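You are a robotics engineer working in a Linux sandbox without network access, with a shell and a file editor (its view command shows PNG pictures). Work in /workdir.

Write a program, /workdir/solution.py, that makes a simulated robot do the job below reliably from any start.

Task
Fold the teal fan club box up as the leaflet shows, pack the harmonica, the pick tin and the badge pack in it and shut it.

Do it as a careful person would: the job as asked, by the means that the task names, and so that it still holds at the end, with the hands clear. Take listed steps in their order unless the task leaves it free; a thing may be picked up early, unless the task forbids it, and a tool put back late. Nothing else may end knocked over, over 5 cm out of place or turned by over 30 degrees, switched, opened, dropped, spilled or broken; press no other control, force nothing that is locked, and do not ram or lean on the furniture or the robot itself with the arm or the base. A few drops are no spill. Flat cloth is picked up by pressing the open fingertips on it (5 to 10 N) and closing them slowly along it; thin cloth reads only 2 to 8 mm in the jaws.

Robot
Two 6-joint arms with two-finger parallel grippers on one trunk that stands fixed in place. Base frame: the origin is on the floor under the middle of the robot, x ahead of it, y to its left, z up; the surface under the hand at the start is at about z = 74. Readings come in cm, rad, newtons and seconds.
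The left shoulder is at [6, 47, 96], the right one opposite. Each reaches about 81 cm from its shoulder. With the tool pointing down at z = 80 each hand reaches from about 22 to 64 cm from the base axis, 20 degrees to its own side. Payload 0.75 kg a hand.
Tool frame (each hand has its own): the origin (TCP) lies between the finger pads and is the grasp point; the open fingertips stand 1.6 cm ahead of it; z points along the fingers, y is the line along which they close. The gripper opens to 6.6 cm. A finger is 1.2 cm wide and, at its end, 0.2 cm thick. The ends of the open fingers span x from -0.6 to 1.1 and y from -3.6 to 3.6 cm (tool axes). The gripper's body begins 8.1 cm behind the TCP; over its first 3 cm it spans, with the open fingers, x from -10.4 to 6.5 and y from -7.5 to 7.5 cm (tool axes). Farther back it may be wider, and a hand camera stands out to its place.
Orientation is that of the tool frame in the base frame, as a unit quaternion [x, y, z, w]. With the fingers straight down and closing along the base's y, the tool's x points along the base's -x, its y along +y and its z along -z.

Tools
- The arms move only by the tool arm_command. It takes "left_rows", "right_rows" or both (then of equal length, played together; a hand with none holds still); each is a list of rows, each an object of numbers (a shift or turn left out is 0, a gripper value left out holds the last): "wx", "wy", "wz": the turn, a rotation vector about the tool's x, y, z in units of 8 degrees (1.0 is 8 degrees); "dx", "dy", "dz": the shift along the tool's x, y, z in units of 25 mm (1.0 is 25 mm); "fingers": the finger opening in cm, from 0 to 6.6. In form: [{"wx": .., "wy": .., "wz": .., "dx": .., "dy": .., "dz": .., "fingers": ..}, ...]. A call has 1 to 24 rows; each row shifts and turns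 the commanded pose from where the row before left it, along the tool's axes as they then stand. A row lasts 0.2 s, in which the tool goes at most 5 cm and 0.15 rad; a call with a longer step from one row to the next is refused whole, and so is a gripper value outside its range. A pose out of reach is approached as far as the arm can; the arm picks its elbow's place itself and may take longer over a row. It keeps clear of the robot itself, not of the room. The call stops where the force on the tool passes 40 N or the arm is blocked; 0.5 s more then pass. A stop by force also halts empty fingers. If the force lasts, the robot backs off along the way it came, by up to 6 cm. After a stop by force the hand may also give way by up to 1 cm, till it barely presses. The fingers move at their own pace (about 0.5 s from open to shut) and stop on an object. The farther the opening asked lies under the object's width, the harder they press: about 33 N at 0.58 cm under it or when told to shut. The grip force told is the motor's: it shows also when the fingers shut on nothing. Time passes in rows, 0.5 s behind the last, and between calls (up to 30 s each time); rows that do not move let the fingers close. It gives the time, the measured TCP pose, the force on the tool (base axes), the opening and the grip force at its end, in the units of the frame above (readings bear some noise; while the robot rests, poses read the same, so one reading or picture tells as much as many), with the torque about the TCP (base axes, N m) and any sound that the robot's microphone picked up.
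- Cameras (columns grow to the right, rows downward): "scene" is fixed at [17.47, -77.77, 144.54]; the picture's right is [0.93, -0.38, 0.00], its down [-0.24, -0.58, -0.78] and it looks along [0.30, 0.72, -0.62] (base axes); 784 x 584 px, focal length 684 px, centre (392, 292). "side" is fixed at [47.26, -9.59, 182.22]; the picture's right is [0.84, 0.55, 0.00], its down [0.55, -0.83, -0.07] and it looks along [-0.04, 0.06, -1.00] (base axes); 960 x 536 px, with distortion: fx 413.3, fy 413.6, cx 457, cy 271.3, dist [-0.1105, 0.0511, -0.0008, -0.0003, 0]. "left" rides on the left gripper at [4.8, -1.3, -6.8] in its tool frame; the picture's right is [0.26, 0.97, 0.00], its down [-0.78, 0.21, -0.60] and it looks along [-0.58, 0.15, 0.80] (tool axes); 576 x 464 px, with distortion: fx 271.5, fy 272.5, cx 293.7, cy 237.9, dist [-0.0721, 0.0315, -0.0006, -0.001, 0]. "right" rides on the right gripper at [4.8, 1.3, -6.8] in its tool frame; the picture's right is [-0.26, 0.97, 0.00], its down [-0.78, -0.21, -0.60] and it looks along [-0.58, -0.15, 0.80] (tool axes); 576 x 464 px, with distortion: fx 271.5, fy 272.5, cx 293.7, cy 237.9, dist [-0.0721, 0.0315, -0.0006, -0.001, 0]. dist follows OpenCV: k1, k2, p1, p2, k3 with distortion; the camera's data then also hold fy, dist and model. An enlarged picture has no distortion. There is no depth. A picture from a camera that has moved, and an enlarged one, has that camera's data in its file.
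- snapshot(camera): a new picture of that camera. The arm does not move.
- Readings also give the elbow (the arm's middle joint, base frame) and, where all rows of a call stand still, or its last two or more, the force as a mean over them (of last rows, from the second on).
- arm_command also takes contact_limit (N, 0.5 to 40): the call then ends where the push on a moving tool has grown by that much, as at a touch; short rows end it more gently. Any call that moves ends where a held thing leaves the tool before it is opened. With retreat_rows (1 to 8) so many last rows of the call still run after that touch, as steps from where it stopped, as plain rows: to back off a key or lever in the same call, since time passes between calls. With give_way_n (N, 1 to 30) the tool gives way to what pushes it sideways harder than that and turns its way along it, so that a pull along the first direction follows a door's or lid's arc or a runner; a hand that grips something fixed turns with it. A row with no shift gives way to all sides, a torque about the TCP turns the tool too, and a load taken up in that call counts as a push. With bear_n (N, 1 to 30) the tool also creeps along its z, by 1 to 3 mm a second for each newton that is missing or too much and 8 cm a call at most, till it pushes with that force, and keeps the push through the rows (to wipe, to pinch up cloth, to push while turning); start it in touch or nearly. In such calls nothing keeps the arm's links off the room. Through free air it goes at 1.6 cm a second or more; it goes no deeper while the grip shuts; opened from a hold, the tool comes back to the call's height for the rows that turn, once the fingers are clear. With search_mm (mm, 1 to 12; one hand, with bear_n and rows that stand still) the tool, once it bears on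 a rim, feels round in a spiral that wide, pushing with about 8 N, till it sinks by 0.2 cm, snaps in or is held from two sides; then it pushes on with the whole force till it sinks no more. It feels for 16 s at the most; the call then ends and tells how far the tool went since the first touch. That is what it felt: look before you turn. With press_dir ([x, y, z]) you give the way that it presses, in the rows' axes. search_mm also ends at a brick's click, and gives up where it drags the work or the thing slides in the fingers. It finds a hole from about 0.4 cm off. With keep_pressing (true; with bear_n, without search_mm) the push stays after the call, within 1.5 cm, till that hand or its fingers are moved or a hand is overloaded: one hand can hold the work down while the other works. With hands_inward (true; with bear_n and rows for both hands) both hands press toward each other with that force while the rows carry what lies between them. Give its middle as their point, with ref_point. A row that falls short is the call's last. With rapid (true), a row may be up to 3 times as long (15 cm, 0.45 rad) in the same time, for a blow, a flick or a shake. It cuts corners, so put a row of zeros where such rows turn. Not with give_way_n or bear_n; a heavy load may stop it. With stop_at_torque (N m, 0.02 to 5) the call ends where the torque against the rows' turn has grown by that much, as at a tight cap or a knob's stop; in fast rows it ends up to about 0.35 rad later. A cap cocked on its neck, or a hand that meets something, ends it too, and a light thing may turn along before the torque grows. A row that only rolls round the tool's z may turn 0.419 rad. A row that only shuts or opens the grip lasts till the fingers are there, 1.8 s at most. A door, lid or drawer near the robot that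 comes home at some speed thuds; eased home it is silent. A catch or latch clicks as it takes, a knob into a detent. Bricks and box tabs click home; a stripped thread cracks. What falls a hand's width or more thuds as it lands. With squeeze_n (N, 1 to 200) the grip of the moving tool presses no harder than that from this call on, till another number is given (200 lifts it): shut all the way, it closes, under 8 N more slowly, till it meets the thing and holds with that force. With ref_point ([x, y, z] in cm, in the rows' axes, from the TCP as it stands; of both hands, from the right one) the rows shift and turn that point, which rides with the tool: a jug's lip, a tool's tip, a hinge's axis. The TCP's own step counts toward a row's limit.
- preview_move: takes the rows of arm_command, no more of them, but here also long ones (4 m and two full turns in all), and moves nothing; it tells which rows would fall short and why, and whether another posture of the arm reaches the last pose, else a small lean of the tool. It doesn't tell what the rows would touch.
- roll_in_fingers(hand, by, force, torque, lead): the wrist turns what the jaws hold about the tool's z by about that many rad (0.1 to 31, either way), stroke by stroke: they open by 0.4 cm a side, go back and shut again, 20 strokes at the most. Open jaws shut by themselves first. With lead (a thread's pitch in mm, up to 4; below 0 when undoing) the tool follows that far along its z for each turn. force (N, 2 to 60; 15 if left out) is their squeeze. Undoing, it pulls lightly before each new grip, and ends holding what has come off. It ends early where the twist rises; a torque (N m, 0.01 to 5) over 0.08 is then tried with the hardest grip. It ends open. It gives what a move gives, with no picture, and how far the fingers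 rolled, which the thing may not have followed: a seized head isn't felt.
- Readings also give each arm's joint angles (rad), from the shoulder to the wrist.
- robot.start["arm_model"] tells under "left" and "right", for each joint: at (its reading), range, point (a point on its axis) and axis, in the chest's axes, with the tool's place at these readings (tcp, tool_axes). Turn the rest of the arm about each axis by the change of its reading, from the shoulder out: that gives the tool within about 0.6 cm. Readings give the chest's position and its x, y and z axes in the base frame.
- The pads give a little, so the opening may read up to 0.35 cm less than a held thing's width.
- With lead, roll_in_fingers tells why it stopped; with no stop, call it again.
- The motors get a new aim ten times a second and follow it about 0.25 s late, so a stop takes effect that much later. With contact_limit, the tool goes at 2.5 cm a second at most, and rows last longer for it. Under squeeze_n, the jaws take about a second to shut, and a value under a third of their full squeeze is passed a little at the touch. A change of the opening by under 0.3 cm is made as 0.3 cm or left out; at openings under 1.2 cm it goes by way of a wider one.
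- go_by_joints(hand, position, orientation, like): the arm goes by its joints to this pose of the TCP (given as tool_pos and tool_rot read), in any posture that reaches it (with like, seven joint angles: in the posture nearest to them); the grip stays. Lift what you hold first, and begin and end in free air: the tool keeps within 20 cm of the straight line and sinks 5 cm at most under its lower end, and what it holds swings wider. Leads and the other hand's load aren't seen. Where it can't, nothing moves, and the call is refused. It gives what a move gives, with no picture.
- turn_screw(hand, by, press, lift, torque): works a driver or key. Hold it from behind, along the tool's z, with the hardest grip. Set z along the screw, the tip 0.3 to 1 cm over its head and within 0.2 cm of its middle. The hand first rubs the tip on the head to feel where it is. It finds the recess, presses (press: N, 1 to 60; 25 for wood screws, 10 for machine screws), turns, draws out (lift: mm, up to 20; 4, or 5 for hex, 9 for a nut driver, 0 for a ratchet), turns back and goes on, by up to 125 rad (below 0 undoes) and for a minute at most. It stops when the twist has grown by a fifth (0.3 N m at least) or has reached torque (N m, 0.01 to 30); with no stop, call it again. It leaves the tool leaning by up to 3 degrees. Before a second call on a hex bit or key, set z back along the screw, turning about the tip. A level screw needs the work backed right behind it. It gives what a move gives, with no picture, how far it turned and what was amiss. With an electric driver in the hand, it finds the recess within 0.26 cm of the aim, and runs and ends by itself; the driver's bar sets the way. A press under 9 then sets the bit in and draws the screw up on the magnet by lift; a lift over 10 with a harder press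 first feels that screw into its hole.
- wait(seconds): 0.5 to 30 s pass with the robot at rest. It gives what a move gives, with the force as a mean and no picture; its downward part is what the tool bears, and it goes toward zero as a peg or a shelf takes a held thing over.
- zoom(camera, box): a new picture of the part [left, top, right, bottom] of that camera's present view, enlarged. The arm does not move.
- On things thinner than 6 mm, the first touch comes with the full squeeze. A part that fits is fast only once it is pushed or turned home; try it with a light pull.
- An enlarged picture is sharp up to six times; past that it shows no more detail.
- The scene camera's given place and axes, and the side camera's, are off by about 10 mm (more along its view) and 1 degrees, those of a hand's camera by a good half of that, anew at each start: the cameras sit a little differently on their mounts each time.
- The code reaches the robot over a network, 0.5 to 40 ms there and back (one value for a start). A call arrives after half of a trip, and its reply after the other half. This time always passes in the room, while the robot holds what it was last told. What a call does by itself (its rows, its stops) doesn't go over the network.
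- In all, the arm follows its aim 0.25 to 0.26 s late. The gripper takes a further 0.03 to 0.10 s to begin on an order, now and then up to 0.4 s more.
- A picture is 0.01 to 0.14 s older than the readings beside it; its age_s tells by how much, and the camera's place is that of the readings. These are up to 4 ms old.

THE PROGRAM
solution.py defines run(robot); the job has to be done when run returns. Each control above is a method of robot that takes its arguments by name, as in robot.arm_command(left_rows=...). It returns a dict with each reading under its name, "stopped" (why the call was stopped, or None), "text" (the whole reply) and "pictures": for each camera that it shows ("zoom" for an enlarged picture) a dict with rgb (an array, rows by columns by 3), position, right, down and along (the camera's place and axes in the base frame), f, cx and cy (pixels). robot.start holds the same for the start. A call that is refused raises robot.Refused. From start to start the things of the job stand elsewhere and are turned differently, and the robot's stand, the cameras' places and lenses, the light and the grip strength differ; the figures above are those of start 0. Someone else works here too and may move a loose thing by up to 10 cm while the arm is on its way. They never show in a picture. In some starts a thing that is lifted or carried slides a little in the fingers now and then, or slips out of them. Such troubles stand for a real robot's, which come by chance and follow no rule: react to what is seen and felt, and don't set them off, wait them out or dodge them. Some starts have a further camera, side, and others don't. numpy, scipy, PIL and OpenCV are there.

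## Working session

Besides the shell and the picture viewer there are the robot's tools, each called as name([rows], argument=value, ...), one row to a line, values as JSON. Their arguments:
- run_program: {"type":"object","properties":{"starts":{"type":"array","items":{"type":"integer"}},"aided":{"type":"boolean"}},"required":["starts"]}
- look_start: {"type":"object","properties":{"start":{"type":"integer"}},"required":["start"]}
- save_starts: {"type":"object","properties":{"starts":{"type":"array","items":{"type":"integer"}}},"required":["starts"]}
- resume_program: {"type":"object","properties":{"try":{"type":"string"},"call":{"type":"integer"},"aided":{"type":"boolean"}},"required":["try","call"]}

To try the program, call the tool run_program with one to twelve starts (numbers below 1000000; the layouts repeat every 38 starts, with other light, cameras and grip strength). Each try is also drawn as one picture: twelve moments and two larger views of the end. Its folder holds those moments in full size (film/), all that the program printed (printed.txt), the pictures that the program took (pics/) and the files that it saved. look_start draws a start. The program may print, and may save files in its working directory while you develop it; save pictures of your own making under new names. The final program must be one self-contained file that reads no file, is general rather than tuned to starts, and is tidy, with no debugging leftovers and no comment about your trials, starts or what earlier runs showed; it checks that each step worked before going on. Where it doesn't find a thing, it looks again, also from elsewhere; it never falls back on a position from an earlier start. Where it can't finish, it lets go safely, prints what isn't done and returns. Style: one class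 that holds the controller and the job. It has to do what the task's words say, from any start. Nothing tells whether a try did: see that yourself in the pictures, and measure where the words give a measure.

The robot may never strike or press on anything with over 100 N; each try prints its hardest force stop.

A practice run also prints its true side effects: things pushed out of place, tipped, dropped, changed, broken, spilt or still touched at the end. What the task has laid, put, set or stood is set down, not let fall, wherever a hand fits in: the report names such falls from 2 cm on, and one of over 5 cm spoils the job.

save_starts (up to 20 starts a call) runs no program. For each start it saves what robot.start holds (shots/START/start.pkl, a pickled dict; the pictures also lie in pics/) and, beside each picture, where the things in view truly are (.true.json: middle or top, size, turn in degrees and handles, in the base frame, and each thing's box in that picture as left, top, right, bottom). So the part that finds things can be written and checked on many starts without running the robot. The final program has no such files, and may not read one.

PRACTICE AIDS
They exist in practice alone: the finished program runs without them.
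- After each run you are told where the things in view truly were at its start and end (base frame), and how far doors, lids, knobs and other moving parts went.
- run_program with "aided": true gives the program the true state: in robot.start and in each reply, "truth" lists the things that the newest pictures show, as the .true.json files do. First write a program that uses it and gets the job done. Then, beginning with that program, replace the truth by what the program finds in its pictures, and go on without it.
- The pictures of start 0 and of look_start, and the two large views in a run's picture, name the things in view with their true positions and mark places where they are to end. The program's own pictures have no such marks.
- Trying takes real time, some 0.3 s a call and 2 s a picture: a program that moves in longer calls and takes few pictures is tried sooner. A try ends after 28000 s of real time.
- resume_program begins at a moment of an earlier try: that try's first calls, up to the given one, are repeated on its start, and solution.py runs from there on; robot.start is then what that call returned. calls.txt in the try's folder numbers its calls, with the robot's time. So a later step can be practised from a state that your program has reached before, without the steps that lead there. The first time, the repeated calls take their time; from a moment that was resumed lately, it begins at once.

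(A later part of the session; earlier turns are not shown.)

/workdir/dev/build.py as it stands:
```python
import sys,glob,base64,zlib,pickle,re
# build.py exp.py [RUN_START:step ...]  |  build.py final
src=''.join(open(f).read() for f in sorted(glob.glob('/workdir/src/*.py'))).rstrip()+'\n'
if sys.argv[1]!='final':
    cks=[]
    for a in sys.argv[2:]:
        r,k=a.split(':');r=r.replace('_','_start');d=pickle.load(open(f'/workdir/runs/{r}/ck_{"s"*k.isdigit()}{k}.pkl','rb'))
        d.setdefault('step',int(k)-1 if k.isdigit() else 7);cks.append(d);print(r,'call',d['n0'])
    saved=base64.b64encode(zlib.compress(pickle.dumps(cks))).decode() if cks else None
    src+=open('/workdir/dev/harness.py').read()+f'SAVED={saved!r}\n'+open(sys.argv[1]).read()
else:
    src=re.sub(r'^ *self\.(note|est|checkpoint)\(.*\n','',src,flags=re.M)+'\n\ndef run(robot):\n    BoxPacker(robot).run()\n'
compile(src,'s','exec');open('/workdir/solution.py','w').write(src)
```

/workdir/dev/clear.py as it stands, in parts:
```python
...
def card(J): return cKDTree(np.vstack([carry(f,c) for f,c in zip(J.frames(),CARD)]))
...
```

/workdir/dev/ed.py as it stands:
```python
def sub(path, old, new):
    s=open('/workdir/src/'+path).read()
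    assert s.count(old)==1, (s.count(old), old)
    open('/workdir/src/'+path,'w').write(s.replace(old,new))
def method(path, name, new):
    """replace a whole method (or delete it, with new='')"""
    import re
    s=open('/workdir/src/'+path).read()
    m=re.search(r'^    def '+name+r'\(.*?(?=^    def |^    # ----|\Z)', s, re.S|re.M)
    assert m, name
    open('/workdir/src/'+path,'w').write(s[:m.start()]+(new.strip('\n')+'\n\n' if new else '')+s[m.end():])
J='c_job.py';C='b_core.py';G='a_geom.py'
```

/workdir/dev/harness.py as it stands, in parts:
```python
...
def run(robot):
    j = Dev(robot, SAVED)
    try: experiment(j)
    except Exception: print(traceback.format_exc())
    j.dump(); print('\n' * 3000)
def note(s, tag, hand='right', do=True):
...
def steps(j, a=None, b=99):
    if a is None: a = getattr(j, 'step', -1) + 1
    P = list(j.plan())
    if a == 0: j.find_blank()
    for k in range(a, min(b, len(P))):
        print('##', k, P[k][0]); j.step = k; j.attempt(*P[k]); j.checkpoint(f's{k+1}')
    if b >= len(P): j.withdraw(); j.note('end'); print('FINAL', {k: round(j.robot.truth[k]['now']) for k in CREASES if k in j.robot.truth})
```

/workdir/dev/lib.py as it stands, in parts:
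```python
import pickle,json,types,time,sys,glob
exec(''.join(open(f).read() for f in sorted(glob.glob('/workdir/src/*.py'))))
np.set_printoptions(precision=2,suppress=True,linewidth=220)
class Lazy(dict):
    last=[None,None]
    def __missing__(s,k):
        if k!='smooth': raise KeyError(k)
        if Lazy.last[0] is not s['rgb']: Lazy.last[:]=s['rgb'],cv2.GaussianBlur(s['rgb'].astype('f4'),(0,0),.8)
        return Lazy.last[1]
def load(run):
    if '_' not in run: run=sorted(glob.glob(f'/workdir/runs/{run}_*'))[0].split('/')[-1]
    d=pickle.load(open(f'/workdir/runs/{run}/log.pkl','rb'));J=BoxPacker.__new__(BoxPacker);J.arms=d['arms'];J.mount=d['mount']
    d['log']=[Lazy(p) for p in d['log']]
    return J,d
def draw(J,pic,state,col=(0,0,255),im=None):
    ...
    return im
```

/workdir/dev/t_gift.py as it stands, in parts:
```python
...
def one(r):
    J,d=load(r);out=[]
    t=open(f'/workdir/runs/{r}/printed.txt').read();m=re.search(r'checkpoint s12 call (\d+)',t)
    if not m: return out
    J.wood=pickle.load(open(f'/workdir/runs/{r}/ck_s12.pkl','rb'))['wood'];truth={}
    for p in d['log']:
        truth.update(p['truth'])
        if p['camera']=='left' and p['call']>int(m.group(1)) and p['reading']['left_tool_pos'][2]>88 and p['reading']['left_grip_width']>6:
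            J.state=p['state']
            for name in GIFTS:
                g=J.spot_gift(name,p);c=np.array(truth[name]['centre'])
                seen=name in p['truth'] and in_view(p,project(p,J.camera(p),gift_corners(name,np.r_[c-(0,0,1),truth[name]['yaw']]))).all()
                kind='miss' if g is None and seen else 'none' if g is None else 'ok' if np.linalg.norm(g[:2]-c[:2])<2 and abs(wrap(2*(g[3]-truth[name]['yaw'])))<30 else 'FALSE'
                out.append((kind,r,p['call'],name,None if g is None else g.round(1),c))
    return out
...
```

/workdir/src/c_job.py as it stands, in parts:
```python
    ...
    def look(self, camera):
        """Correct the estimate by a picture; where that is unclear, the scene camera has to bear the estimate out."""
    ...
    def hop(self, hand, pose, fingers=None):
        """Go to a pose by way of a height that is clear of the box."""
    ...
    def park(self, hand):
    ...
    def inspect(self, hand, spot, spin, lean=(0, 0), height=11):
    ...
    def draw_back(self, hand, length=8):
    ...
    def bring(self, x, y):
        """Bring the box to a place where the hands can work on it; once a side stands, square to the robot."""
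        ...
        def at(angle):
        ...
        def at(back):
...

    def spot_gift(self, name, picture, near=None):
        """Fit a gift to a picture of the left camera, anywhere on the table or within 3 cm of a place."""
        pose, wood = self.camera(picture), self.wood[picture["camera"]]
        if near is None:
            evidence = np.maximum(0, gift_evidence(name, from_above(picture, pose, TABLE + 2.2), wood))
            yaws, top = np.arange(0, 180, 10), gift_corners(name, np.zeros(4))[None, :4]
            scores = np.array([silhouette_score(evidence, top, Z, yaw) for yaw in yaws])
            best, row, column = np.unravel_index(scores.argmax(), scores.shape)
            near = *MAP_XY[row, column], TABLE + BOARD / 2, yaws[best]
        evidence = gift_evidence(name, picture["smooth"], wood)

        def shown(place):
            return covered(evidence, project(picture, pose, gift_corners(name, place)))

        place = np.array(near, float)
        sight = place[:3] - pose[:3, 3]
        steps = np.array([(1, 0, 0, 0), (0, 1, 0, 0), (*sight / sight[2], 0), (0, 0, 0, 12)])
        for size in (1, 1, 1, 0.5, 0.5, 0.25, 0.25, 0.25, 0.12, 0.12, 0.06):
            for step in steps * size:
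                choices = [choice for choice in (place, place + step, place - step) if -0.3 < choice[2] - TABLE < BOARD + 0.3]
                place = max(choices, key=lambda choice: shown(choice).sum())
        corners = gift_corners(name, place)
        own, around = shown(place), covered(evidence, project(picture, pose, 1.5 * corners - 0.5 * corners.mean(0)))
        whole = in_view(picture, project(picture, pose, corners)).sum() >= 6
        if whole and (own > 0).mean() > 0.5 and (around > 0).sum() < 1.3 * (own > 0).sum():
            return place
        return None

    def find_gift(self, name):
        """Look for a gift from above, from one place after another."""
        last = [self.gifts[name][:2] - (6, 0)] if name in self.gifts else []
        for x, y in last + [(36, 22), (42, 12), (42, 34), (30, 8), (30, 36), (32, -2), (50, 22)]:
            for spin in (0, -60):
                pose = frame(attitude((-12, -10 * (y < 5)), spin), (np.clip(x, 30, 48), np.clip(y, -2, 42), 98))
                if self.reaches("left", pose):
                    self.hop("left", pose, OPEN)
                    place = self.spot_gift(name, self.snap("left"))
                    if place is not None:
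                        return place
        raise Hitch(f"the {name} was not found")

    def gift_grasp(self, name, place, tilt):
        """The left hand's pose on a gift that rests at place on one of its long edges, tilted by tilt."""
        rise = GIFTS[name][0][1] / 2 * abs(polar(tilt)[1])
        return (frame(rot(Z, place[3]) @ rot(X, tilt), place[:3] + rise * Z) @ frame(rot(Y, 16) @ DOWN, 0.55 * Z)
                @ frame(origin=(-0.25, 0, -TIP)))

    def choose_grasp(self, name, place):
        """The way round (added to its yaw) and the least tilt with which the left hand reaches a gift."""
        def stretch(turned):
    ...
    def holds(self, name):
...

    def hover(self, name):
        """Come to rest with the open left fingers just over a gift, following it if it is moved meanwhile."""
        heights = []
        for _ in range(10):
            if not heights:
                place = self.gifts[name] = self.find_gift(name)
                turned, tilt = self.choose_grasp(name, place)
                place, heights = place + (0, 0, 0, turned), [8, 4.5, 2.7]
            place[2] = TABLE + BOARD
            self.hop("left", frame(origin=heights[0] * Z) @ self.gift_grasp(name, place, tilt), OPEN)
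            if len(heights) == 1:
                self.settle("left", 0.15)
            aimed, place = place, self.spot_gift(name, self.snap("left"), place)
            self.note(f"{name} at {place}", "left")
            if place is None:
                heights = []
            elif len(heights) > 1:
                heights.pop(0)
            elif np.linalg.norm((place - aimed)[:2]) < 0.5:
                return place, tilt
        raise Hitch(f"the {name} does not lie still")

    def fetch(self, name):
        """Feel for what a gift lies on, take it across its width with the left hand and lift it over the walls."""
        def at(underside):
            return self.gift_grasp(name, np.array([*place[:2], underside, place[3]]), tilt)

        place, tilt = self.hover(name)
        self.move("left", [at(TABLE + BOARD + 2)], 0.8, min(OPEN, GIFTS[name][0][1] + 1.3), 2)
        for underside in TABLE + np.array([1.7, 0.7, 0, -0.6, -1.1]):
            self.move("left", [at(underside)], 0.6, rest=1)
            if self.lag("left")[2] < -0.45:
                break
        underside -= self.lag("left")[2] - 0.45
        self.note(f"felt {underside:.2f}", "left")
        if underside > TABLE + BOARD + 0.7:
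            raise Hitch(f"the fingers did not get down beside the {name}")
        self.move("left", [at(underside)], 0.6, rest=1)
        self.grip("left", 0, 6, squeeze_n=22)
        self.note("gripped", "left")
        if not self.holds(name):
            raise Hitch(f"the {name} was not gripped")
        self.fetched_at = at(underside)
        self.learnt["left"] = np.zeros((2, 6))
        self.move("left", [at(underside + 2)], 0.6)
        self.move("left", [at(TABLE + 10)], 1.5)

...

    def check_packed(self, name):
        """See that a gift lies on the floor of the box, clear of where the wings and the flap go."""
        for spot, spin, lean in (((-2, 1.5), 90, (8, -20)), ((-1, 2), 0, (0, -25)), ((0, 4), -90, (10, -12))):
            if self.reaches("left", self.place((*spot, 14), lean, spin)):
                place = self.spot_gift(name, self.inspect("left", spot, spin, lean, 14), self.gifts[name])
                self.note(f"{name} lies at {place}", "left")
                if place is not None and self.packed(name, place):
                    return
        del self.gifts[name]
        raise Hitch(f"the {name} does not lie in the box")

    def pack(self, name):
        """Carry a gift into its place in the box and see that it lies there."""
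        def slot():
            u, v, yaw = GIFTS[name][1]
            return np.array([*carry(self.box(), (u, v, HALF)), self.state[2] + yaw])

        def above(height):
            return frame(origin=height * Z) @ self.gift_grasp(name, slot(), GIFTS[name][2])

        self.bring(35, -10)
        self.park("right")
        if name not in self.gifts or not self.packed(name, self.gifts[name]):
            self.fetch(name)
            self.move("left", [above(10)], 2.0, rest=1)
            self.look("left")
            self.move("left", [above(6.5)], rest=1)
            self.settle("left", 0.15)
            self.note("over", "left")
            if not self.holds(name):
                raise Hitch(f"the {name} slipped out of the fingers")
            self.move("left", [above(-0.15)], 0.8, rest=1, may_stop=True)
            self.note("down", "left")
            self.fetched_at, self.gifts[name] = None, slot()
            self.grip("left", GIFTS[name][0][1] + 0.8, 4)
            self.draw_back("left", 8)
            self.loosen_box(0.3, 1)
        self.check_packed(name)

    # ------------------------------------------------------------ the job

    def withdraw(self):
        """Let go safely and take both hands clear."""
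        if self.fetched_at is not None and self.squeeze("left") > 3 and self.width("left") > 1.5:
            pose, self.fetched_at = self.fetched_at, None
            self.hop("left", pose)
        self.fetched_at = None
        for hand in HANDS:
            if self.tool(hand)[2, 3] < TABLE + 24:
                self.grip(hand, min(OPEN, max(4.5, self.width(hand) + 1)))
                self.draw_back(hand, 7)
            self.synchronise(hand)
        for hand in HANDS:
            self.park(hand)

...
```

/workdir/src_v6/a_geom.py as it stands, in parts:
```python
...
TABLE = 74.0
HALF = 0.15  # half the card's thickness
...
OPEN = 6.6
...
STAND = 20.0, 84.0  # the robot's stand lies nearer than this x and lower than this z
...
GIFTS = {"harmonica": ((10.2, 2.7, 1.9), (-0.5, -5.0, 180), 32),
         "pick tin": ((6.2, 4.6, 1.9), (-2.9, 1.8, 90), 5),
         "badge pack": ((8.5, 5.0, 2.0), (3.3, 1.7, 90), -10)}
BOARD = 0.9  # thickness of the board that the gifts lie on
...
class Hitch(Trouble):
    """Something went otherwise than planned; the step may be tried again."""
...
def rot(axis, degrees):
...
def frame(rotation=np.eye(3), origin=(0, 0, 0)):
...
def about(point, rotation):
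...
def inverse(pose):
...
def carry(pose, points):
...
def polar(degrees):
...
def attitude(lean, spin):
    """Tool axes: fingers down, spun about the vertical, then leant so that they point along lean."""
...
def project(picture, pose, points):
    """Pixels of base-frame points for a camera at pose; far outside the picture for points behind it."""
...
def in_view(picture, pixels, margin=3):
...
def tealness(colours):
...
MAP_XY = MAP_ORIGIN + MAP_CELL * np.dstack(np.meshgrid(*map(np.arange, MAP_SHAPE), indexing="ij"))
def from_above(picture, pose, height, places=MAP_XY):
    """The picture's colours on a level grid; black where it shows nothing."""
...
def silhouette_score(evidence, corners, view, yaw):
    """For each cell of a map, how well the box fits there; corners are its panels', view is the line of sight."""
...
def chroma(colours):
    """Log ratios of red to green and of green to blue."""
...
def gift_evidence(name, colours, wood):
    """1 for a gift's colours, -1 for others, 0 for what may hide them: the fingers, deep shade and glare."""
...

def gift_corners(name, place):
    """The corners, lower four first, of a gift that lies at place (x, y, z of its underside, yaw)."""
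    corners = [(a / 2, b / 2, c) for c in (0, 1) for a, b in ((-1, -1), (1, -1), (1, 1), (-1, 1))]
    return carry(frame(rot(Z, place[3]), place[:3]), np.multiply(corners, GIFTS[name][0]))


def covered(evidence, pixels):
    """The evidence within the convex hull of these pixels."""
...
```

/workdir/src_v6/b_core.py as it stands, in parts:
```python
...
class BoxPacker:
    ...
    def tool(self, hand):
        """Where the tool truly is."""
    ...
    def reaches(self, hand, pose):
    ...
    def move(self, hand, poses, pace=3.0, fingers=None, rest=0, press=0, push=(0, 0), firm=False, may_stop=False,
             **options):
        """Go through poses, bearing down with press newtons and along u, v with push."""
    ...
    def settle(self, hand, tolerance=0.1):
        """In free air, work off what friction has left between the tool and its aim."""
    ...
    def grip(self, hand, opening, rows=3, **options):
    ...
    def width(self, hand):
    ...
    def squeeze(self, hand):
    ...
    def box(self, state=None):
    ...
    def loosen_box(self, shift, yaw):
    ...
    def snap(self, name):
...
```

View /tmp/a.png

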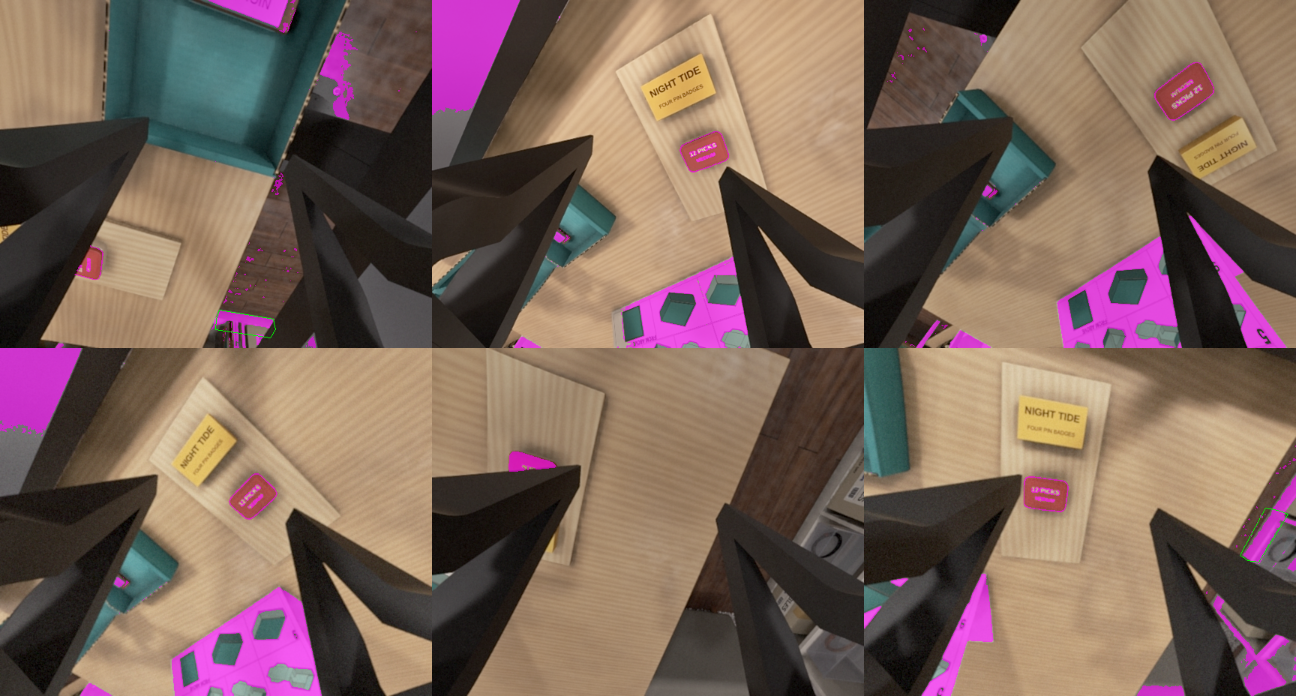

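```bash
cd /workdir && cat > /tmp/e5.py <<'EOF'
exec(open('/workdir/dev/ed.py').read())
sub(G,'''def gift_corners(name, place):''','''def is_ground(colours, wood):
    """Where a picture shows the table, the board or the card."""
    wooden = (abs(chroma(colours) - chroma(wood)) < 0.15).all(-1) & (colours.max(-1) > 0.5 * wood.max())
    return wooden | (tealness(colours) > 0.12)


def gift_corners(name, place):''')
s=open('/workdir/src/a_geom.py').read()
s=s.rstrip()+'''


def climb(score, start, steps):
    """Go from start to where score is highest, by ever smaller steps."""
    place = np.array(start, float)
    for size in (1, 1, 1, 0.5, 0.5, 0.25, 0.25, 0.25, 0.12, 0.12, 0.06):
        for step in np.multiply(steps, size):
            place = max((place, place + step, place - step), key=score)
    return place

'''
open('/workdir/src/a_geom.py','w').write(s)
method(J,'spot_gift','''
    def spot_gift(self, name, picture, near=None):
        """Fit a gift to a picture of the left camera, anywhere below it or within 3 cm of a place."""
        pose, wood = self.camera(picture), self.wood["left"]
        if near is None:
            evidence = np.maximum(0, gift_evidence(name, from_above(picture, pose, TABLE + 2.2), wood))
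            yaws, top = np.arange(0, 180, 10), gift_corners(name, np.zeros(4))[None, :4]
            below = (np.linalg.norm(MAP_XY - pose[:2, 3], axis=2) < 1.3 * (pose[2, 3] - TABLE)) & (MAP_XY[..., 0] > STAND[0])
            scores = np.array([silhouette_score(evidence, top, Z, yaw) for yaw in yaws]) * below
            best, row, column = np.unravel_index(scores.argmax(), scores.shape)
            near = *MAP_XY[row, column], TABLE + BOARD / 2, yaws[best]
        evidence = gift_evidence(name, picture["smooth"], wood)

        def pixels(place, scale=1):
            corners = gift_corners(name, place)
            return project(picture, pose, corners + (scale - 1) * (corners - corners.mean(0)))

        def score(place):
            return covered(evidence, pixels(place)).sum() if -0.3 < place[2] - TABLE < BOARD + 0.3 else -np.inf

        sight = near[:3] - pose[:3, 3]
        place = climb(score, near, [(1, 0, 0, 0), (0, 1, 0, 0), (*sight / sight[2], 0), (0, 0, 0, 12)])
        own, around = (covered(evidence, pixels(place, scale)) > 0 for scale in (1, 1.5))
        if in_view(picture, pixels(place)).sum() < 6 or own.mean() < 0.5 or around.sum() > 1.3 * own.sum():
            return None
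        return place if covered(is_ground(picture["smooth"], wood), pixels(place, 1.5)).mean() > 0.17 else None

    def slid_by(self, name, picture):
        """How far along its length the gift in the left hand lies off the middle of the fingers."""
        evidence, camera = gift_evidence(name, picture["smooth"], self.wood["left"]), self.camera(picture)
        held = self.tool("left") @ inverse(self.gift_grasp(name, np.zeros(4), 0))

        def score(offset):
            pose = held @ about(Z, rot(Y, offset[3])) @ frame(origin=offset[:3])
            return covered(evidence, project(picture, camera, carry(pose, gift_corners(name, np.zeros(4))))).sum()

        return climb(score, np.zeros(4), np.diag((1, 0.1, 0.4, 8)))[0]
''')
EOF
python3 /tmp/e5.py; tail -c 200 src/a_geom.py; head -c 100 src/b_core.py
cat > dev/t_held.py <<'EOF'
exec(open('/workdir/dev/lib.py').read())
import re,os
for r in [os.path.basename(r) for a in sys.argv[1:] for r in sorted(glob.glob(f'/workdir/runs/{a}*'))]:
    J,d=load(r);t=open(f'/workdir/runs/{r}/printed.txt').read();m=re.search(r'checkpoint s12 call (\d+)',t)
    if not m: continue
    J.wood=pickle.load(open(f'/workdir/runs/{r}/ck_s12.pkl','rb'))['wood'];out=[]
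    for p in d['log']:
        w=p['reading']['left_grip_width']
        if p['camera']=='left' and p['call']>int(m.group(1)) and 1.5<w<5.3:
            name=min(GIFTS,key=lambda n:abs(GIFTS[n][0][1]-.1-w));J.state=p.get('after',p['state']);J.reading=p['reading']
            if name not in p['truth'] or 'box' not in p['truth']: continue
            held=J.tool('left')@inverse(J.gift_grasp(name,np.zeros(4),0))
            c=np.array(p['truth'][name]['centre'])-np.r_[p['truth']['box']['centre'][:2]-J.state[:2],0]
            out.append(f"{name[:3]} {carry(inverse(held),c)[0]:5.2f} fit {J.slid_by(name,p):5.2f}")
    print(r,' | '.join(out))
EOF
time python3 dev/t_held.py 069; timeout 400 python3 dev/t_gift.py 067 069 | head -16
```

```text
ize in (1, 1, 1, 0.5, 0.5, 0.25, 0.25, 0.25, 0.12, 0.12, 0.06):
        for step in np.multiply(steps, size):
            place = max((place, place + step, place - step), key=score)
    return place


# Layout of the estimate: box (x, y, yaw), fold angles, joint and camera-mount errors of each
# arm069_start0 har  0.30 fit  0.00 | pic -0.29 fit -0.25 | bad -0.27 fit -0.25
069_start1 har  0.42 fit  0.00 | pic -0.30 fit -0.25 | bad -0.17 fit  0.00
069_start10 har  0.00 fit  0.00 | pic -0.04 fit -0.12 | bad -0.05 fit -0.25
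069_start13 har -0.14 fit  0.00 | pic -0.03 fit  0.00 | bad -0.04 fit -0.25
069_start16 har -0.09 fit  0.00 | pic -0.09 fit  0.00 | bad -0.20 fit -0.19
069_start17 har -0.02 fit  0.00 | pic -0.01 fit  0.25 | bad -0.01 fit  0.00
069_start18 har -0.13 fit  0.00 | pic -0.01 fit  0.00 | bad -0.07 fit  0.00
069_start19 har -0.31 fit  0.00 | pic -0.26 fit -0.12 | bad -0.06 fit -0.06
069_start3 har  0.54 fit  0.00 | pic -0.23 fit -0.25 | bad  0.14 fit  0.00
069_start4 har  0.01 fit  0.00 | pic  0.20 fit  0.19 | bad -0.18 fit -0.12
069_start6 har -0.14 fit  0.12 | pic  0.09 fit  0.25 | bad -0.21 fit -0.19
069_start9 har -0.05 fit -0.12 | pic  0.10 fit  0.00 | bad  0.17 fit  0.06
Counter({('ok', 'pick tin'): 129, ('ok', 'badge pack'): 119, ('none', 'harmonica'): 90, ('ok', 'harmonica'): 51, ('miss', 'harmonica'): 39, ('miss', 'badge pack'): 35, ('none', 'badge pack'): 28, ('miss', 'pick tin'): 25, ('none', 'pick tin'): 23, ('FALSE', 'pick tin'): 6, ('FALSE', 'harmonica'): 3, ('FALSE', 'badge pack'): 1})
FALSE 067_start12 1092 badge pack [59.3 17.5 73.7 -1.6] [57.7 18.8 75.9]
FALSE 067_start2 745 pick tin [42.4 22.  73.7 90.3] [41.1 18.8 75.8]
FALSE 067_start2 767 pick tin [42.  16.2 73.7 94. ] [41.1 18.8 75.8]
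FALSE 067_start2 773 harmonica [62.1  5.8 73.7 96. ] [ 33.8 -15.   75.2]
FALSE 067_start5 761 pick tin [ 42.1  23.   73.8 146.6] [41.  20.4 75.8]
FALSE 067_start5 783 harmonica [57.2  2.3 75.2 90. ] [ 34.9 -15.2  75.2]
FALSE 067_start8 1024 pick tin [50.7 31.1 73.7 50.6] [49.4 30.9 75.8]
FALSE 067_start8 1060 pick tin [51.4 30.4 73.7 68.6] [49.4 30.9 75.8]
FALSE 067_start8 1064 pick tin [51.4 30.4 73.7 67.7] [49.4 30.9 75.8]
FALSE 067_start8 1074 harmonica [ 66.3   6.4  73.9 107. ] [ 34.  -15.5  75.2]
miss 067_start11 878 pick tin None [43.  21.  75.8]
miss 067_start11 896 harmonica None [ 35.1 -14.5  75.2]
miss 067_start12 1056 pick tin None [48.3 19.5 75.8]
miss 067_start12 1090 harmonica None [ 35.6 -15.1  75.2]
miss 067_start12 1090 badge pack None [57.7 18.8 75.9]
real	0m4.960s
user	0m3.190s
sys	0m1.130s
```

```bash
cd /workdir && cat > /tmp/e6.py <<'EOF'
exec(open('/workdir/dev/ed.py').read())
method(J,'find_gift','''
    def find_gift(self, name):
        """Look for a gift from above, from one place after another, till two views agree on it."""
        def seen_from(x, y, spin, near=None):
            pose = frame(attitude((-12, -18 * (y < 5)), spin), (np.clip(x, 30, 44), np.clip(y, -2, 42), 98))
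            if not self.reaches("left", pose):
                return None
            self.hop("left", pose, OPEN)
            return self.spot_gift(name, self.snap("left"), near)

        last = [self.gifts[name][:2] - (8, 0)] if name in self.gifts else []
        spots = last + [(36, 22), (30, -2), (42, 12), (42, 34), (30, 12), (30, 36), (38, -2), (44, 22)]
        for spot, spin in itertools.product(spots, (0, -60)):
            first = seen_from(*spot, spin)
            for turned in () if first is None else (-25, 25):
                place = seen_from(first[0] - 8, first[1], turned, first)
                if place is not None:
                    self.gifts[name] = place
                    return place
        raise Hitch(f"the {name} was not found")
''')
method(J,'holds','''
    def holds_gift(self):
        return self.squeeze("left") > 3 and self.width("left") > 1.3
''')
method(J,'hover','''
    def hover(self, name):
        """Come to rest with the open left fingers just over a gift, following it if it is moved meanwhile."""
        place, heights = self.gifts[name], []
        for _ in range(10):
            if not heights:
                place = self.find_gift(name) if place is None else place
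                turned, tilt = self.choose_grasp(name, place)
                by_the_walls = abs(carry(inverse(self.box()), place[:3])[:2]).max() < 13
                place, heights = place + (0, 0, 0, turned), [8, 5.5] if by_the_walls else [8, 4.5, 2.7]
            place[2] = TABLE + BOARD
            self.hop("left", frame(origin=heights[0] * Z) @ self.gift_grasp(name, place, tilt), OPEN)
            if len(heights) == 1:
                self.settle("left", 0.15)
            aimed, place = place, self.spot_gift(name, self.snap("left"), place)
            self.note(f"{name} at {place}", "left")
            if place is None:
                heights = []
            elif len(heights) > 1:
                heights.pop(0)
            elif np.linalg.norm((place - aimed)[:2]) < 0.5:
                return place, tilt
        raise Hitch(f"the {name} does not lie still")
''')
sub(J,'''        self.move("left", [at(TABLE + BOARD + 2)], 0.8, min(OPEN, GIFTS[name][0][1] + 1.3), 2)
''','''        self.grip("left", min(OPEN, GIFTS[name][0][1] + 1.3), 2)
        self.move("left", [at(TABLE + BOARD + 2)], 0.8, rest=1)
''')
sub(J,'''        if not self.holds(name):
            raise Hitch(f"the {name} was not gripped")''','''        if not self.holds_gift():
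            raise Hitch(f"the {name} was not gripped")''')
method(J,'packed','''
    def slot(self, name):
        u, v, yaw = GIFTS[name][1]
        return np.array([*carry(self.box(), (u, v, HALF)), self.state[2] + yaw])

    def packed(self, name, place):
        """Whether a gift lies in the box, clear of the wings, the flap and the places of the gifts still to come."""
        def outline(gift, where):
            return carry(inverse(self.box()), gift_corners(gift, where))[:4, :2].astype("f4")

        own, later = outline(name, place), list(GIFTS)[list(GIFTS).index(name) + 1:]
        in_the_way = any(cv2.intersectConvexConvex(own, outline(other, self.slot(other)))[0] > 1 for other in later)
        return (own > (-7.6, -8.4)).all() and (own < (7.6, 7.2)).all() and not in_the_way
''')
method(J,'check_packed','''
    def check_packed(self, name):
        for spot, spin, lean in (((-2, 1.5), 90, (8, -20)), ((-1, 2), 0, (0, -25)), ((0, 4), -90, (10, -12))):
            if self.reaches("left", self.place((*spot, 14), lean, spin)):
                place = self.spot_gift(name, self.inspect("left", spot, spin, lean, 14), self.slot(name))
                self.note(f"{name} lies at {place}", "left")
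                if place is not None and self.packed(name, place):
                    return
        raise Hitch(f"the {name} does not lie in its place")
''')
method(J,'pack','''
    def pack(self, name):
        """Carry a gift into its place in the box, set it down and see that it lies there."""
        def above(height, slid=0):
            place = self.slot(name) - (*slid * polar(self.slot(name)[3]), 0, 0)
            return frame(origin=height * Z) @ self.gift_grasp(name, place, GIFTS[name][2])

        self.bring(35, -10)
        self.park("right")
        if self.packed(name, self.find_gift(name)):
            return
        self.fetch(name)
        self.move("left", [above(10)], 2.0, rest=1)
        self.gifts[name] = self.slot(name)
        self.look("left")
        self.move("left", [above(6.5)], rest=1)
        slid = np.clip(self.slid_by(name, self.snap("left")), -2.5, 2.5)
        self.move("left", [above(6, slid)], rest=1)
        self.settle("left", 0.15)
        self.note(f"over {slid:.2f}", "left")
        self.move("left", [above(-0.15, slid)], 0.8, rest=1, may_stop=True)
        self.note("down", "left")
        if not self.holds_gift():
            raise Hitch(f"the {name} slipped out of the fingers")
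        if self.tool("left")[2, 3] > above(2.6)[2, 3]:
            raise Hitch(f"the {name} did not get down into the box")
        self.fetched_at = None
        self.grip("left", self.width("left") + 0.9, 4)
        self.draw_back("left", 8)
        self.loosen_box(0.3, 1)
        self.check_packed(name)
''')
sub(J,'''        if self.fetched_at is not None and self.squeeze("left") > 3 and self.width("left") > 1.5:''','''        if self.fetched_at is not None and self.holds_gift():''')
sub(J,'''        self.grip("left", self.width("left") + 0.9, 4)''','''        self.grip("left", min(OPEN, self.width("left") + 0.9), 4)''')
EOF
python3 /tmp/e6.py; grep -n "holds(" src/*.py; cat dev/mock.py | head -60
```

```text
# kinematic dry run of solution.py: mock.py START [true box x y yaw]
import sys,pickle,os,io,contextlib,json
import numpy as np
G={};exec(open('/workdir/solution.py').read(),G);globals().update({k:v for k,v in G.items() if not k.startswith('__')})
os.makedirs('/tmp/mock',exist_ok=True);os.chdir('/tmp/mock')
from scipy.spatial import cKDTree
def cub(x,y,z):
    g=[np.linspace(a,b,int(abs(b-a)/1.)+2) for a,b in(x,y,z)];p=np.stack(np.meshgrid(*g),-1).reshape(-1,3)
    return p[np.any([(p[:,k]==g[k][0])|(p[:,k]==g[k][-1]) for k in range(3)],0)]
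BODY=np.vstack([cub((-3,3),(-7.5,7.5),(-8.1,-11)),cub((-10.4,-3),(-2.5,2.5),(-8.1,-13)),cub((3.5,6.5),(-2.6,2.6),(-5.8,-8.3)),cub((-3,3),(-3,3),(-11,-22))])
def hull(w):
    f=[(0.3+a*(.5+.37*t),sg*(w/2+b*(.2+.44*t)),TIP-t) for t in np.arange(0,8,1.) for a in(-1,0,1) for b in(0,1) for sg in(-1,1)]
    return np.vstack([BODY,f])
CARD=[]
for k,n in enumerate(NAMES):
    g=np.stack(np.meshgrid(np.arange(-14,14,.5),np.arange(-35,20,.5)),-1).reshape(-1,2);g=np.vstack([g[within(PANELS[n][3],g)],EDGE_PLACE[EDGE_PANEL==k,:2]]);CARD.append(np.c_[g,0*g[:,0]])
JOB=[];W={}
_i=G['Dev'].__init__
def init(s,*a): JOB.append(s);_i(s,*a)
G['Dev'].__init__=init
_par=G['Dev'].pinch_and_roll;import glob
G['Dev'].squeeze=lambda s,h:5
G['Dev'].width=lambda s,h:max(.3,s.reading[h+'_grip_width'])
def _note(s,t,h='right',d=1):
    m.tag=t
    if t.startswith('press'): s.clicks=2
G['Dev'].note=_note
G['Dev'].load=lambda s,h:21
G['Dev'].est=lambda s:0
G['Dev'].holds=lambda s,n:True
TR={o['name']:o for f in glob.glob(f'/workdir/shots/{sys.argv[1]}/pics/*.true.json') for o in json.load(open(f))['things']}
G['Dev'].spot_gift=lambda s,n,p,near=None:np.array([*TR[n]['centre'][:2],74.9,TR[n]['yaw']] if near is None else near,float)
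G['Dev'].pinch_and_roll=lambda s,o,sp,span,a,most,lim:(_par(s,o,sp,span,a,most,lim),min(lim,a+most+25))[1]
def _track(s,p,*a,**k):
    for n in CREASES:
        if s.doubt(n)>4: s.expect(n,getattr(s,'mockrest',{}).get(n,s.fold(n)+27*('ear' in n)+3*(n in SIGN or 'wing' in n)),1)
    return 100
G['Dev'].correct=_track
class Mock:
    Refused=RuntimeError
    def __init__(s,d):
        d['truth']=[dict(name=n,now=60) for n in CREASES]
        s.start=d;s.J=BoxPacker(s);s.q={h:s.J.read_joints(h) for h in HANDS};s.c={h:s.J.read_pose(h) for h in HANDS};s.w={h:6.6 for h in HANDS};s.t=0;s.n=0
        if SAVED:
            v=min(pickle.loads(zlib.decompress(base64.b64decode(SAVED))),key=lambda d:d['reading']['time']);s.c=dict(v['command']);s.q=dict(v['aim']);s.w={h:v['reading'][h+'_grip_width'] for h in HANDS};s.n=v['n0']
    def reply(s):
        s.n+=1;r=dict(s.start,time=s.t,text='',stopped=None);r.pop('truth',0)
        for h in HANDS:
            q=s.q[h]-s.J.softness(h,s.q[h]).mean(0);T=s.J.forward(h,q)[0]
            r.update({h+'_tool_pos':T[:3,3],h+'_tool_rot':Rotation.from_matrix(T[:3,:3]).as_quat(),h+'_joint angles':np.insert(q,2,0),h+'_grip_width':s.w[h]})
        return r
    def arm_command(s,left_rows=None,right_rows=None,**k):
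        R=dict(left=left_rows,right=right_rows);n=max(len(r or[]) for r in R.values());assert n<=24;worst=[99,99,99,99,99];C=cKDTree(np.vstack([carry(f,c) for f,c in zip(JOB[0].frames(),CARD)]))
        for i in range(n):
            for h in HANDS:
                if R[h]:
                    r=R[h][i];x=np.r_[[r.get(a,0)*2.5 for a in('dx','dy','dz')],[np.radians(r.get(a,0)*8) for a in('wx','wy','wz')]]
                    assert np.linalg.norm(x[:3])<=5 and np.linalg.norm(x[3:])<=.15
                    s.c[h]=s.c[h]@twist(x);q=s.J.solve(h,s.c[h],s.q[h]);s.w[h]=r.get('fingers',s.w[h])
                    if q is None:print('MOCK unreachable',s.n+1,h)
```

```bash
cd /workdir && sed -i "s/G\['Dev'\].holds=lambda s,n:True/G['Dev'].holds_gift=lambda s:True\nG['Dev'].slid_by=lambda s,n,p:0/" dev/mock.py && python3 - <<'EOF'
s=open('/workdir/dev/harness.py').read()
s=s.replace("""    except Exception: print(traceback.format_exc())
""","""    except Trouble: print('Not done'); j.withdraw()
    except Exception: print(traceback.format_exc())
""")
open('/workdir/dev/harness.py','w').write(s)
EOF
cat > dev/full.py <<'EOF'
VERBOSE=(12,13,14,15)
def experiment(j): steps(j)
EOF
python3 dev/build.py dev/full.py && for s in 2 6; do timeout 280 python3 dev/mock.py $s 2>&1 | tail -4 | cut -c1-250; done
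```

```text
fold the far wing: the far wing panel does not stay upright
fold the far wing: the far wing panel does not stay upright
ok 1379 1591
hands/stand/table/card/items {1: [9.0, 0.0, 2.7, 2.1, 9.0], 4: [9.0, 4.8, 2.1, 0.1, 9.0], 5: [4.2, 1.3, 2.1, 0.1, 9.0], 7: [2.1, 1.3, 5.8, 0.1, 0.9], 9: [9.0, 0.0, 2.7, 2.3, 9.0]}
fold the far wing: the far wing panel does not stay upright
fold the far wing: the far wing panel does not stay upright
ok 1363 1572
hands/stand/table/card/items {1: [9.0, 0.0, 2.7, 2.1, 9.0], 4: [9.0, 4.8, 2.1, 0.1, 9.0], 5: [4.2, 1.3, 2.1, 0.0, 9.0], 7: [2.1, 1.3, 5.8, 0.1, 0.9], 9: [9.0, 0.0, 2.7, 2.3, 9.0]}
```

```bash
cd /workdir && sed -i "s/+3\*(n in SIGN or 'wing' in n)/+5*(n in SIGN)+11*('wing' in n)/" dev/mock.py && for s in 2 6; do timeout 280 python3 dev/mock.py $s 2>&1 | tail -3 | cut -c1-250; done
```

```text
FINAL {'front': 60, 'top': 60, 'inner': 60, 'back': 60, 'lid': 60, 'flap': 60, 'near': 60, 'near front ear': 60, 'near back ear': 60, 'near wing': 60, 'far': 60, 'far front ear': 60, 'far back ear': 60, 'far wing': 60}
ok 803 1032
hands/stand/table/card/items {1: [9.0, 0.0, 2.7, 2.0, 9.0], 4: [9.0, 4.8, 2.0, 0.1, 9.0], 5: [4.2, 1.3, 2.0, 0.1, 9.0], 7: [2.1, 1.3, 5.8, 0.1, 0.9], 10: [9.0, 1.0, 2.5, 1.8, 9.0]}
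FINAL {'front': 60, 'top': 60, 'inner': 60, 'back': 60, 'lid': 60, 'flap': 60, 'near': 60, 'near front ear': 60, 'near back ear': 60, 'near wing': 60, 'far': 60, 'far front ear': 60, 'far back ear': 60, 'far wing': 60}
ok 802 1037
hands/stand/table/card/items {1: [9.0, 0.0, 2.7, 2.0, 9.0], 4: [9.0, 4.8, 2.0, 0.1, 9.0], 5: [4.2, 1.3, 2.0, 0.0, 9.0], 7: [2.1, 1.3, 5.8, 0.1, 0.9], 10: [9.0, 1.0, 2.5, 1.8, 9.0]}
```

run_program(starts=[40,41,42,43,45,46,49,50,52,53,56,57], aided=false)

```text
start 40: the program ran to its end; ended at 2233 s after 1321 calls; force stops 3, the hardest at 46 N; side effects: none; picture: runs/070_start40/film.png
truly, at the start (base frame, cm): teal fan club box middle [39.8, -9.8, 74.1], turned 174.0 degrees; harmonica middle [49.1, 19.6, 75.8], turned 95.0 degrees; teal fan club box inside top [39.8, -9.9, 74.3], turned 174.0 degrees; pick tin middle [41.1, 18.8, 75.8], turned 95.0 degrees; badge pack middle [31.6, 18.0, 75.9], turned 95.0 degrees; picking board middle [39.6, 18.7, 74.4], turned 95.0 degrees; teal fan club box right side middle [29.2, -8.7, 74.1], turned to -0.0 degrees (shut 90.0, open 0.0); teal fan club box right front ear middle [30.3, 2.5, 74.1], turned to -0.0 degrees (shut 90.0, open 0.0); teal fan club box front wall middle [40.9, 1.3, 74.1], turned to -0.0 degrees (shut 90.0, open 0.0); teal fan club box inner wall middle [41.5, 7.0, 74.1], turned to 0.0 degrees (shut 90.0, open 0.0); teal fan club box right back ear middle [28.1, -19.8, 74.1], turned to 0.0 degrees (shut 90.0, open 0.0); teal fan club box wall top middle [41.2, 4.2, 74.1], turned to -0.0 degrees (shut 90.0, open 0.0); teal fan club box back wall middle [38.7, -20.9, 74.1], turned to -0.0 degrees (shut 90.0, open 0.0); teal fan club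 box left side middle [50.4, -10.8, 74.1], turned to -0.0 degrees (shut 90.0, open 0.0); teal fan club box left front ear middle [51.5, 0.4, 74.1], turned to -0.0 degrees (shut 90.0, open 0.0); teal fan club box left back ear middle [49.3, -21.9, 74.1], turned to 0.0 degrees (shut 90.0, open 0.0)
truly, at the end (base frame, cm): teal fan club box middle [34.7, -10.2, 74.1], turned 178.0 degrees; harmonica middle [34.4, -15.2, 75.2], turned 178.0 degrees; teal fan club box inside top [34.7, -10.4, 74.3], turned 178.0 degrees; pick tin middle [31.5, -8.3, 75.2], turned 91.0 degrees; badge pack middle [37.9, -8.6, 75.3], turned -92.0 degrees; teal fan club box right back ear middle [29.1, -18.4, 76.7], turned to 89.4 degrees (shut 90.0, open 0.0); teal fan club box back wall middle [34.4, -19.0, 76.7], turned to 87.5 degrees (shut 90.0, open 0.0); teal fan club box left back ear middle [39.8, -18.8, 76.7], turned to 89.4 degrees (shut 90.0, open 0.0); teal fan club box lid middle [34.7, -11.0, 79.1], turned to 92.6 degrees (shut 90.0, open 0.0); picking board middle [39.7, 18.7, 74.4], turned 95.0 degrees; teal fan club box right lid wing middle [27.0, -10.4, 77.2], turned to 89.4 degrees (shut 90.0, open 0.0); teal fan club box right side middle [26.5, -10.0, 76.7], turned to 89.3 degrees (shut 90.0, open 0.0); teal fan club box left lid wing middle [42.4, -10.9, 77.2], turned to 90.1 degrees (shut 90.0, open 0.0); teal fan club box left side middle [42.9, -10.5, 76.7], turned to 89.3 degrees (shut 90.0, open 0.0); teal fan club box wall top middle [35.0, -1.9, 79.2], turned to 87.2 degrees (shut 90.0, open 0.0); teal fan club box lid flap middle [34.9, -2.7, 77.1], turned to 87.0 degrees (shut 90.0, open 0.0)
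truly, parts that move: teal fan club box right side turns from 90 (shut) to 0 (open) degrees: -0 at the start, -0 to 140.5 on the way, 89.3 at the end; teal fan club box right front ear turns from 90 (shut) to 0 (open) degrees: -0 at the start, -12.3 to 138 on the way, 89.6 at the end; teal fan club box front wall turns from 90 (shut) to 0 (open) degrees: -0 at the start, -1.9 to 93 on the way, 89.4 at the end; teal fan club box inner wall turns from 90 (shut) to 0 (open) degrees: 0 at the start, -0.2 to 122.4 on the way, 91.9 at the end; teal fan club box right back ear turns from 90 (shut) to 0 (open) degrees: 0 at the start, -12.2 to 137.6 on the way, 89.4 at the end; teal fan club box wall top turns from 90 (shut) to 0 (open) degrees: -0 at the start, -4 to 93.2 on the way, 87.2 at the end; teal fan club box back wall turns from 90 (shut) to 0 (open) degrees: -0 at the start, -0.8 to 90.5 on the way, 87.5 at the end; teal fan club box left side turns from 90 (shut) to 0 (open) degrees: -0 at the start, -0 to 140.5 on the way, 89.3 at the end

start 41: the program ran to its end; ended at 1579 s after 946 calls; force stops 3, the hardest at 46 N; side effects: none; picture: runs/070_start41/film.png
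truly, at the start (base frame, cm): teal fan club box middle [46.5, -24.8, 74.1], turned -156.0 degrees; harmonica middle [38.6, 9.6, 75.8], turned -75.0 degrees; teal fan club box inside top [46.5, -25.0, 74.3], turned -156.0 degrees; pick tin middle [46.3, 11.6, 75.8], turned -75.0 degrees; badge pack middle [55.5, 14.0, 75.9], turned -75.0 degrees; teal fan club box right front ear middle [32.2, -18.8, 74.1], turned to -0.0 degrees (shut 90.0, open 0.0); teal fan club box inner wall middle [39.6, -9.4, 74.1], turned to 0.0 degrees (shut 90.0, open 0.0); teal fan club box wall top middle [40.8, -12.0, 74.1], turned to -0.0 degrees (shut 90.0, open 0.0); teal fan club box front wall middle [41.9, -14.6, 74.1], turned to -0.0 degrees (shut 90.0, open 0.0); teal fan club box right side middle [36.7, -29.1, 74.1], turned to -0.0 degrees (shut 90.0, open 0.0); teal fan club box left front ear middle [51.6, -10.2, 74.1], turned to -0.0 degrees (shut 90.0, open 0.0); picking board middle [47.8, 12.0, 74.4], turned -75.0 degrees; teal fan club box left side middle [56.2, -20.5, 74.1], turned to -0.0 degrees (shut 90.0, open 0.0); teal fan club box right back ear middle [41.2, -39.3, 74.1], turned to 0.0 degrees (shut 90.0, open 0.0); teal fan club box back wall middle [51.0, -35.0, 74.1], turned to -0.0 degrees (shut 90.0, open 0.0)
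truly, at the end (base frame, cm): teal fan club box middle [34.7, -10.3, 74.1], turned 179.0 degrees; harmonica middle [34.3, -15.1, 75.2], turned -2.0 degrees; teal fan club box inside top [34.7, -10.5, 74.3], turned 179.0 degrees; pick tin middle [31.5, -8.5, 75.2], turned -86.0 degrees; badge pack middle [38.1, -8.2, 75.3], turned -92.0 degrees; teal fan club box right back ear middle [29.1, -18.5, 76.7], turned to 89.4 degrees (shut 90.0, open 0.0); teal fan club box back wall middle [34.5, -19.0, 76.7], turned to 87.5 degrees (shut 90.0, open 0.0); teal fan club box left back ear middle [39.9, -18.7, 76.7], turned to 89.4 degrees (shut 90.0, open 0.0); teal fan club box lid middle [34.7, -11.0, 79.1], turned to 92.5 degrees (shut 90.0, open 0.0); teal fan club box right lid wing middle [27.1, -10.5, 77.2], turned to 93.6 degrees (shut 90.0, open 0.0); teal fan club box right side middle [26.5, -10.1, 76.7], turned to 89.3 degrees (shut 90.0, open 0.0); teal fan club box left lid wing middle [42.3, -10.8, 77.2], turned to 91.3 degrees (shut 90.0, open 0.0); teal fan club box left side middle [42.8, -10.5, 76.7], turned to 89.3 degrees (shut 90.0, open 0.0); teal fan club box wall top middle [34.8, -1.9, 79.2], turned to 90.0 degrees (shut 90.0, open 0.0); picking board middle [47.9, 11.9, 74.4], turned -76.0 degrees; teal fan club box lid flap middle [34.8, -2.8, 77.1], turned to 87.1 degrees (shut 90.0, open 0.0)
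truly, parts that move: teal fan club box right front ear turns from 90 (shut) to 0 (open) degrees: -0 at the start, -23.4 to 137.7 on the way, 89.6 at the end; teal fan club box inner wall turns from 90 (shut) to 0 (open) degrees: 0 at the start, -0.1 to 123.6 on the way, 89.2 at the end; teal fan club box wall top turns from 90 (shut) to 0 (open) degrees: -0 at the start, -0.9 to 95.1 on the way, 90 at the end; teal fan club box front wall turns from 90 (shut) to 0 (open) degrees: -0 at the start, -0.3 to 94.9 on the way, 89.4 at the end; teal fan club box right side turns from 90 (shut) to 0 (open) degrees: -0 at the start, -0 to 144.6 on the way, 89.3 at the end; teal fan club box left front ear turns from 90 (shut) to 0 (open) degrees: -0 at the start, -18.1 to 141.1 on the way, 89.6 at the end; teal fan club box left side turns from 90 (shut) to 0 (open) degrees: -0 at the start, -0 to 142.7 on the way, 89.3 at the end; teal fan club box right back ear turns from 90 (shut) to 0 (open) degrees: 0 at the start, -23.3 to 137.5 on the way, 89.4 at the end

start 42: the program ran to its end; ended at 1523 s after 861 calls; force stops 2, the hardest at 45 N; side effects: none; picture: runs/070_start42/film.png
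truly, at the start (base frame, cm): teal fan club box middle [49.1, -17.7, 74.1], turned -178.0 degrees; harmonica middle [44.0, 15.0, 75.8], turned -41.0 degrees; teal fan club box inside top [49.1, -17.8, 74.3], turned -178.0 degrees; pick tin middle [49.3, 21.0, 75.8], turned -41.0 degrees; badge pack middle [55.6, 28.1, 75.9], turned -41.0 degrees; picking board middle [50.3, 22.1, 74.4], turned -41.0 degrees; teal fan club box right front ear middle [38.0, -6.8, 74.1], turned to -0.0 degrees (shut 90.0, open 0.0); teal fan club box right side middle [38.5, -18.1, 74.1], turned to -0.0 degrees (shut 90.0, open 0.0); teal fan club box front wall middle [48.7, -6.5, 74.1], turned to -0.0 degrees (shut 90.0, open 0.0); teal fan club box wall top middle [48.6, -3.7, 74.1], turned to -0.0 degrees (shut 90.0, open 0.0); teal fan club box inner wall middle [48.5, -0.9, 74.1], turned to 0.0 degrees (shut 90.0, open 0.0); teal fan club box right back ear middle [38.9, -29.2, 74.1], turned to 0.0 degrees (shut 90.0, open 0.0); teal fan club box left front ear middle [59.3, -6.0, 74.1], turned to -0.0 degrees (shut 90.0, open 0.0); teal fan club box back wall middle [49.6, -28.8, 74.1], turned to -0.0 degrees (shut 90.0, open 0.0); teal fan club box left side middle [59.8, -17.2, 74.1], turned to -0.0 degrees (shut 90.0, open 0.0); teal fan club box right lid wing middle [40.4, -40.2, 74.1], turned to 0.0 degrees (shut 90.0, open 0.0)
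truly, at the end (base frame, cm): teal fan club box middle [35.5, -10.3, 74.1], turned 180.0 degrees; harmonica middle [35.2, -15.4, 75.2], turned 180.0 degrees; teal fan club box inside top [35.5, -10.5, 74.3], turned 180.0 degrees; pick tin middle [32.3, -8.3, 75.2], turned -88.0 degrees; badge pack middle [38.9, -8.5, 75.3], turned -90.0 degrees; teal fan club box lid flap middle [35.5, -15.7, 94.9], turned to 38.1 degrees (shut 90.0, open 0.0); teal fan club box lid middle [35.5, -19.7, 85.9], turned to 54.2 degrees (shut 90.0, open 0.0); teal fan club box right lid wing middle [27.7, -17.7, 85.7], turned to 89.3 degrees (shut 90.0, open 0.0); teal fan club box left lid wing middle [43.1, -17.8, 85.7], turned to 92.8 degrees (shut 90.0, open 0.0); teal fan club box right back ear middle [30.1, -18.8, 76.7], turned to 86.6 degrees (shut 90.0, open 0.0); teal fan club box back wall middle [35.5, -20.5, 76.1], turned to 52.5 degrees (shut 90.0, open 0.0); teal fan club box left back ear middle [40.9, -18.8, 76.7], turned to 86.6 degrees (shut 90.0, open 0.0); teal fan club box right side middle [27.3, -10.3, 76.7], turned to 89.2 degrees (shut 90.0, open 0.0); picking board middle [50.3, 22.1, 74.4], turned -41.0 degrees; teal fan club box left side middle [43.7, -10.3, 76.7], turned to 89.2 degrees (shut 90.0, open 0.0); teal fan club box wall top middle [35.5, -2.0, 79.2], turned to 88.9 degrees (shut 90.0, open 0.0)
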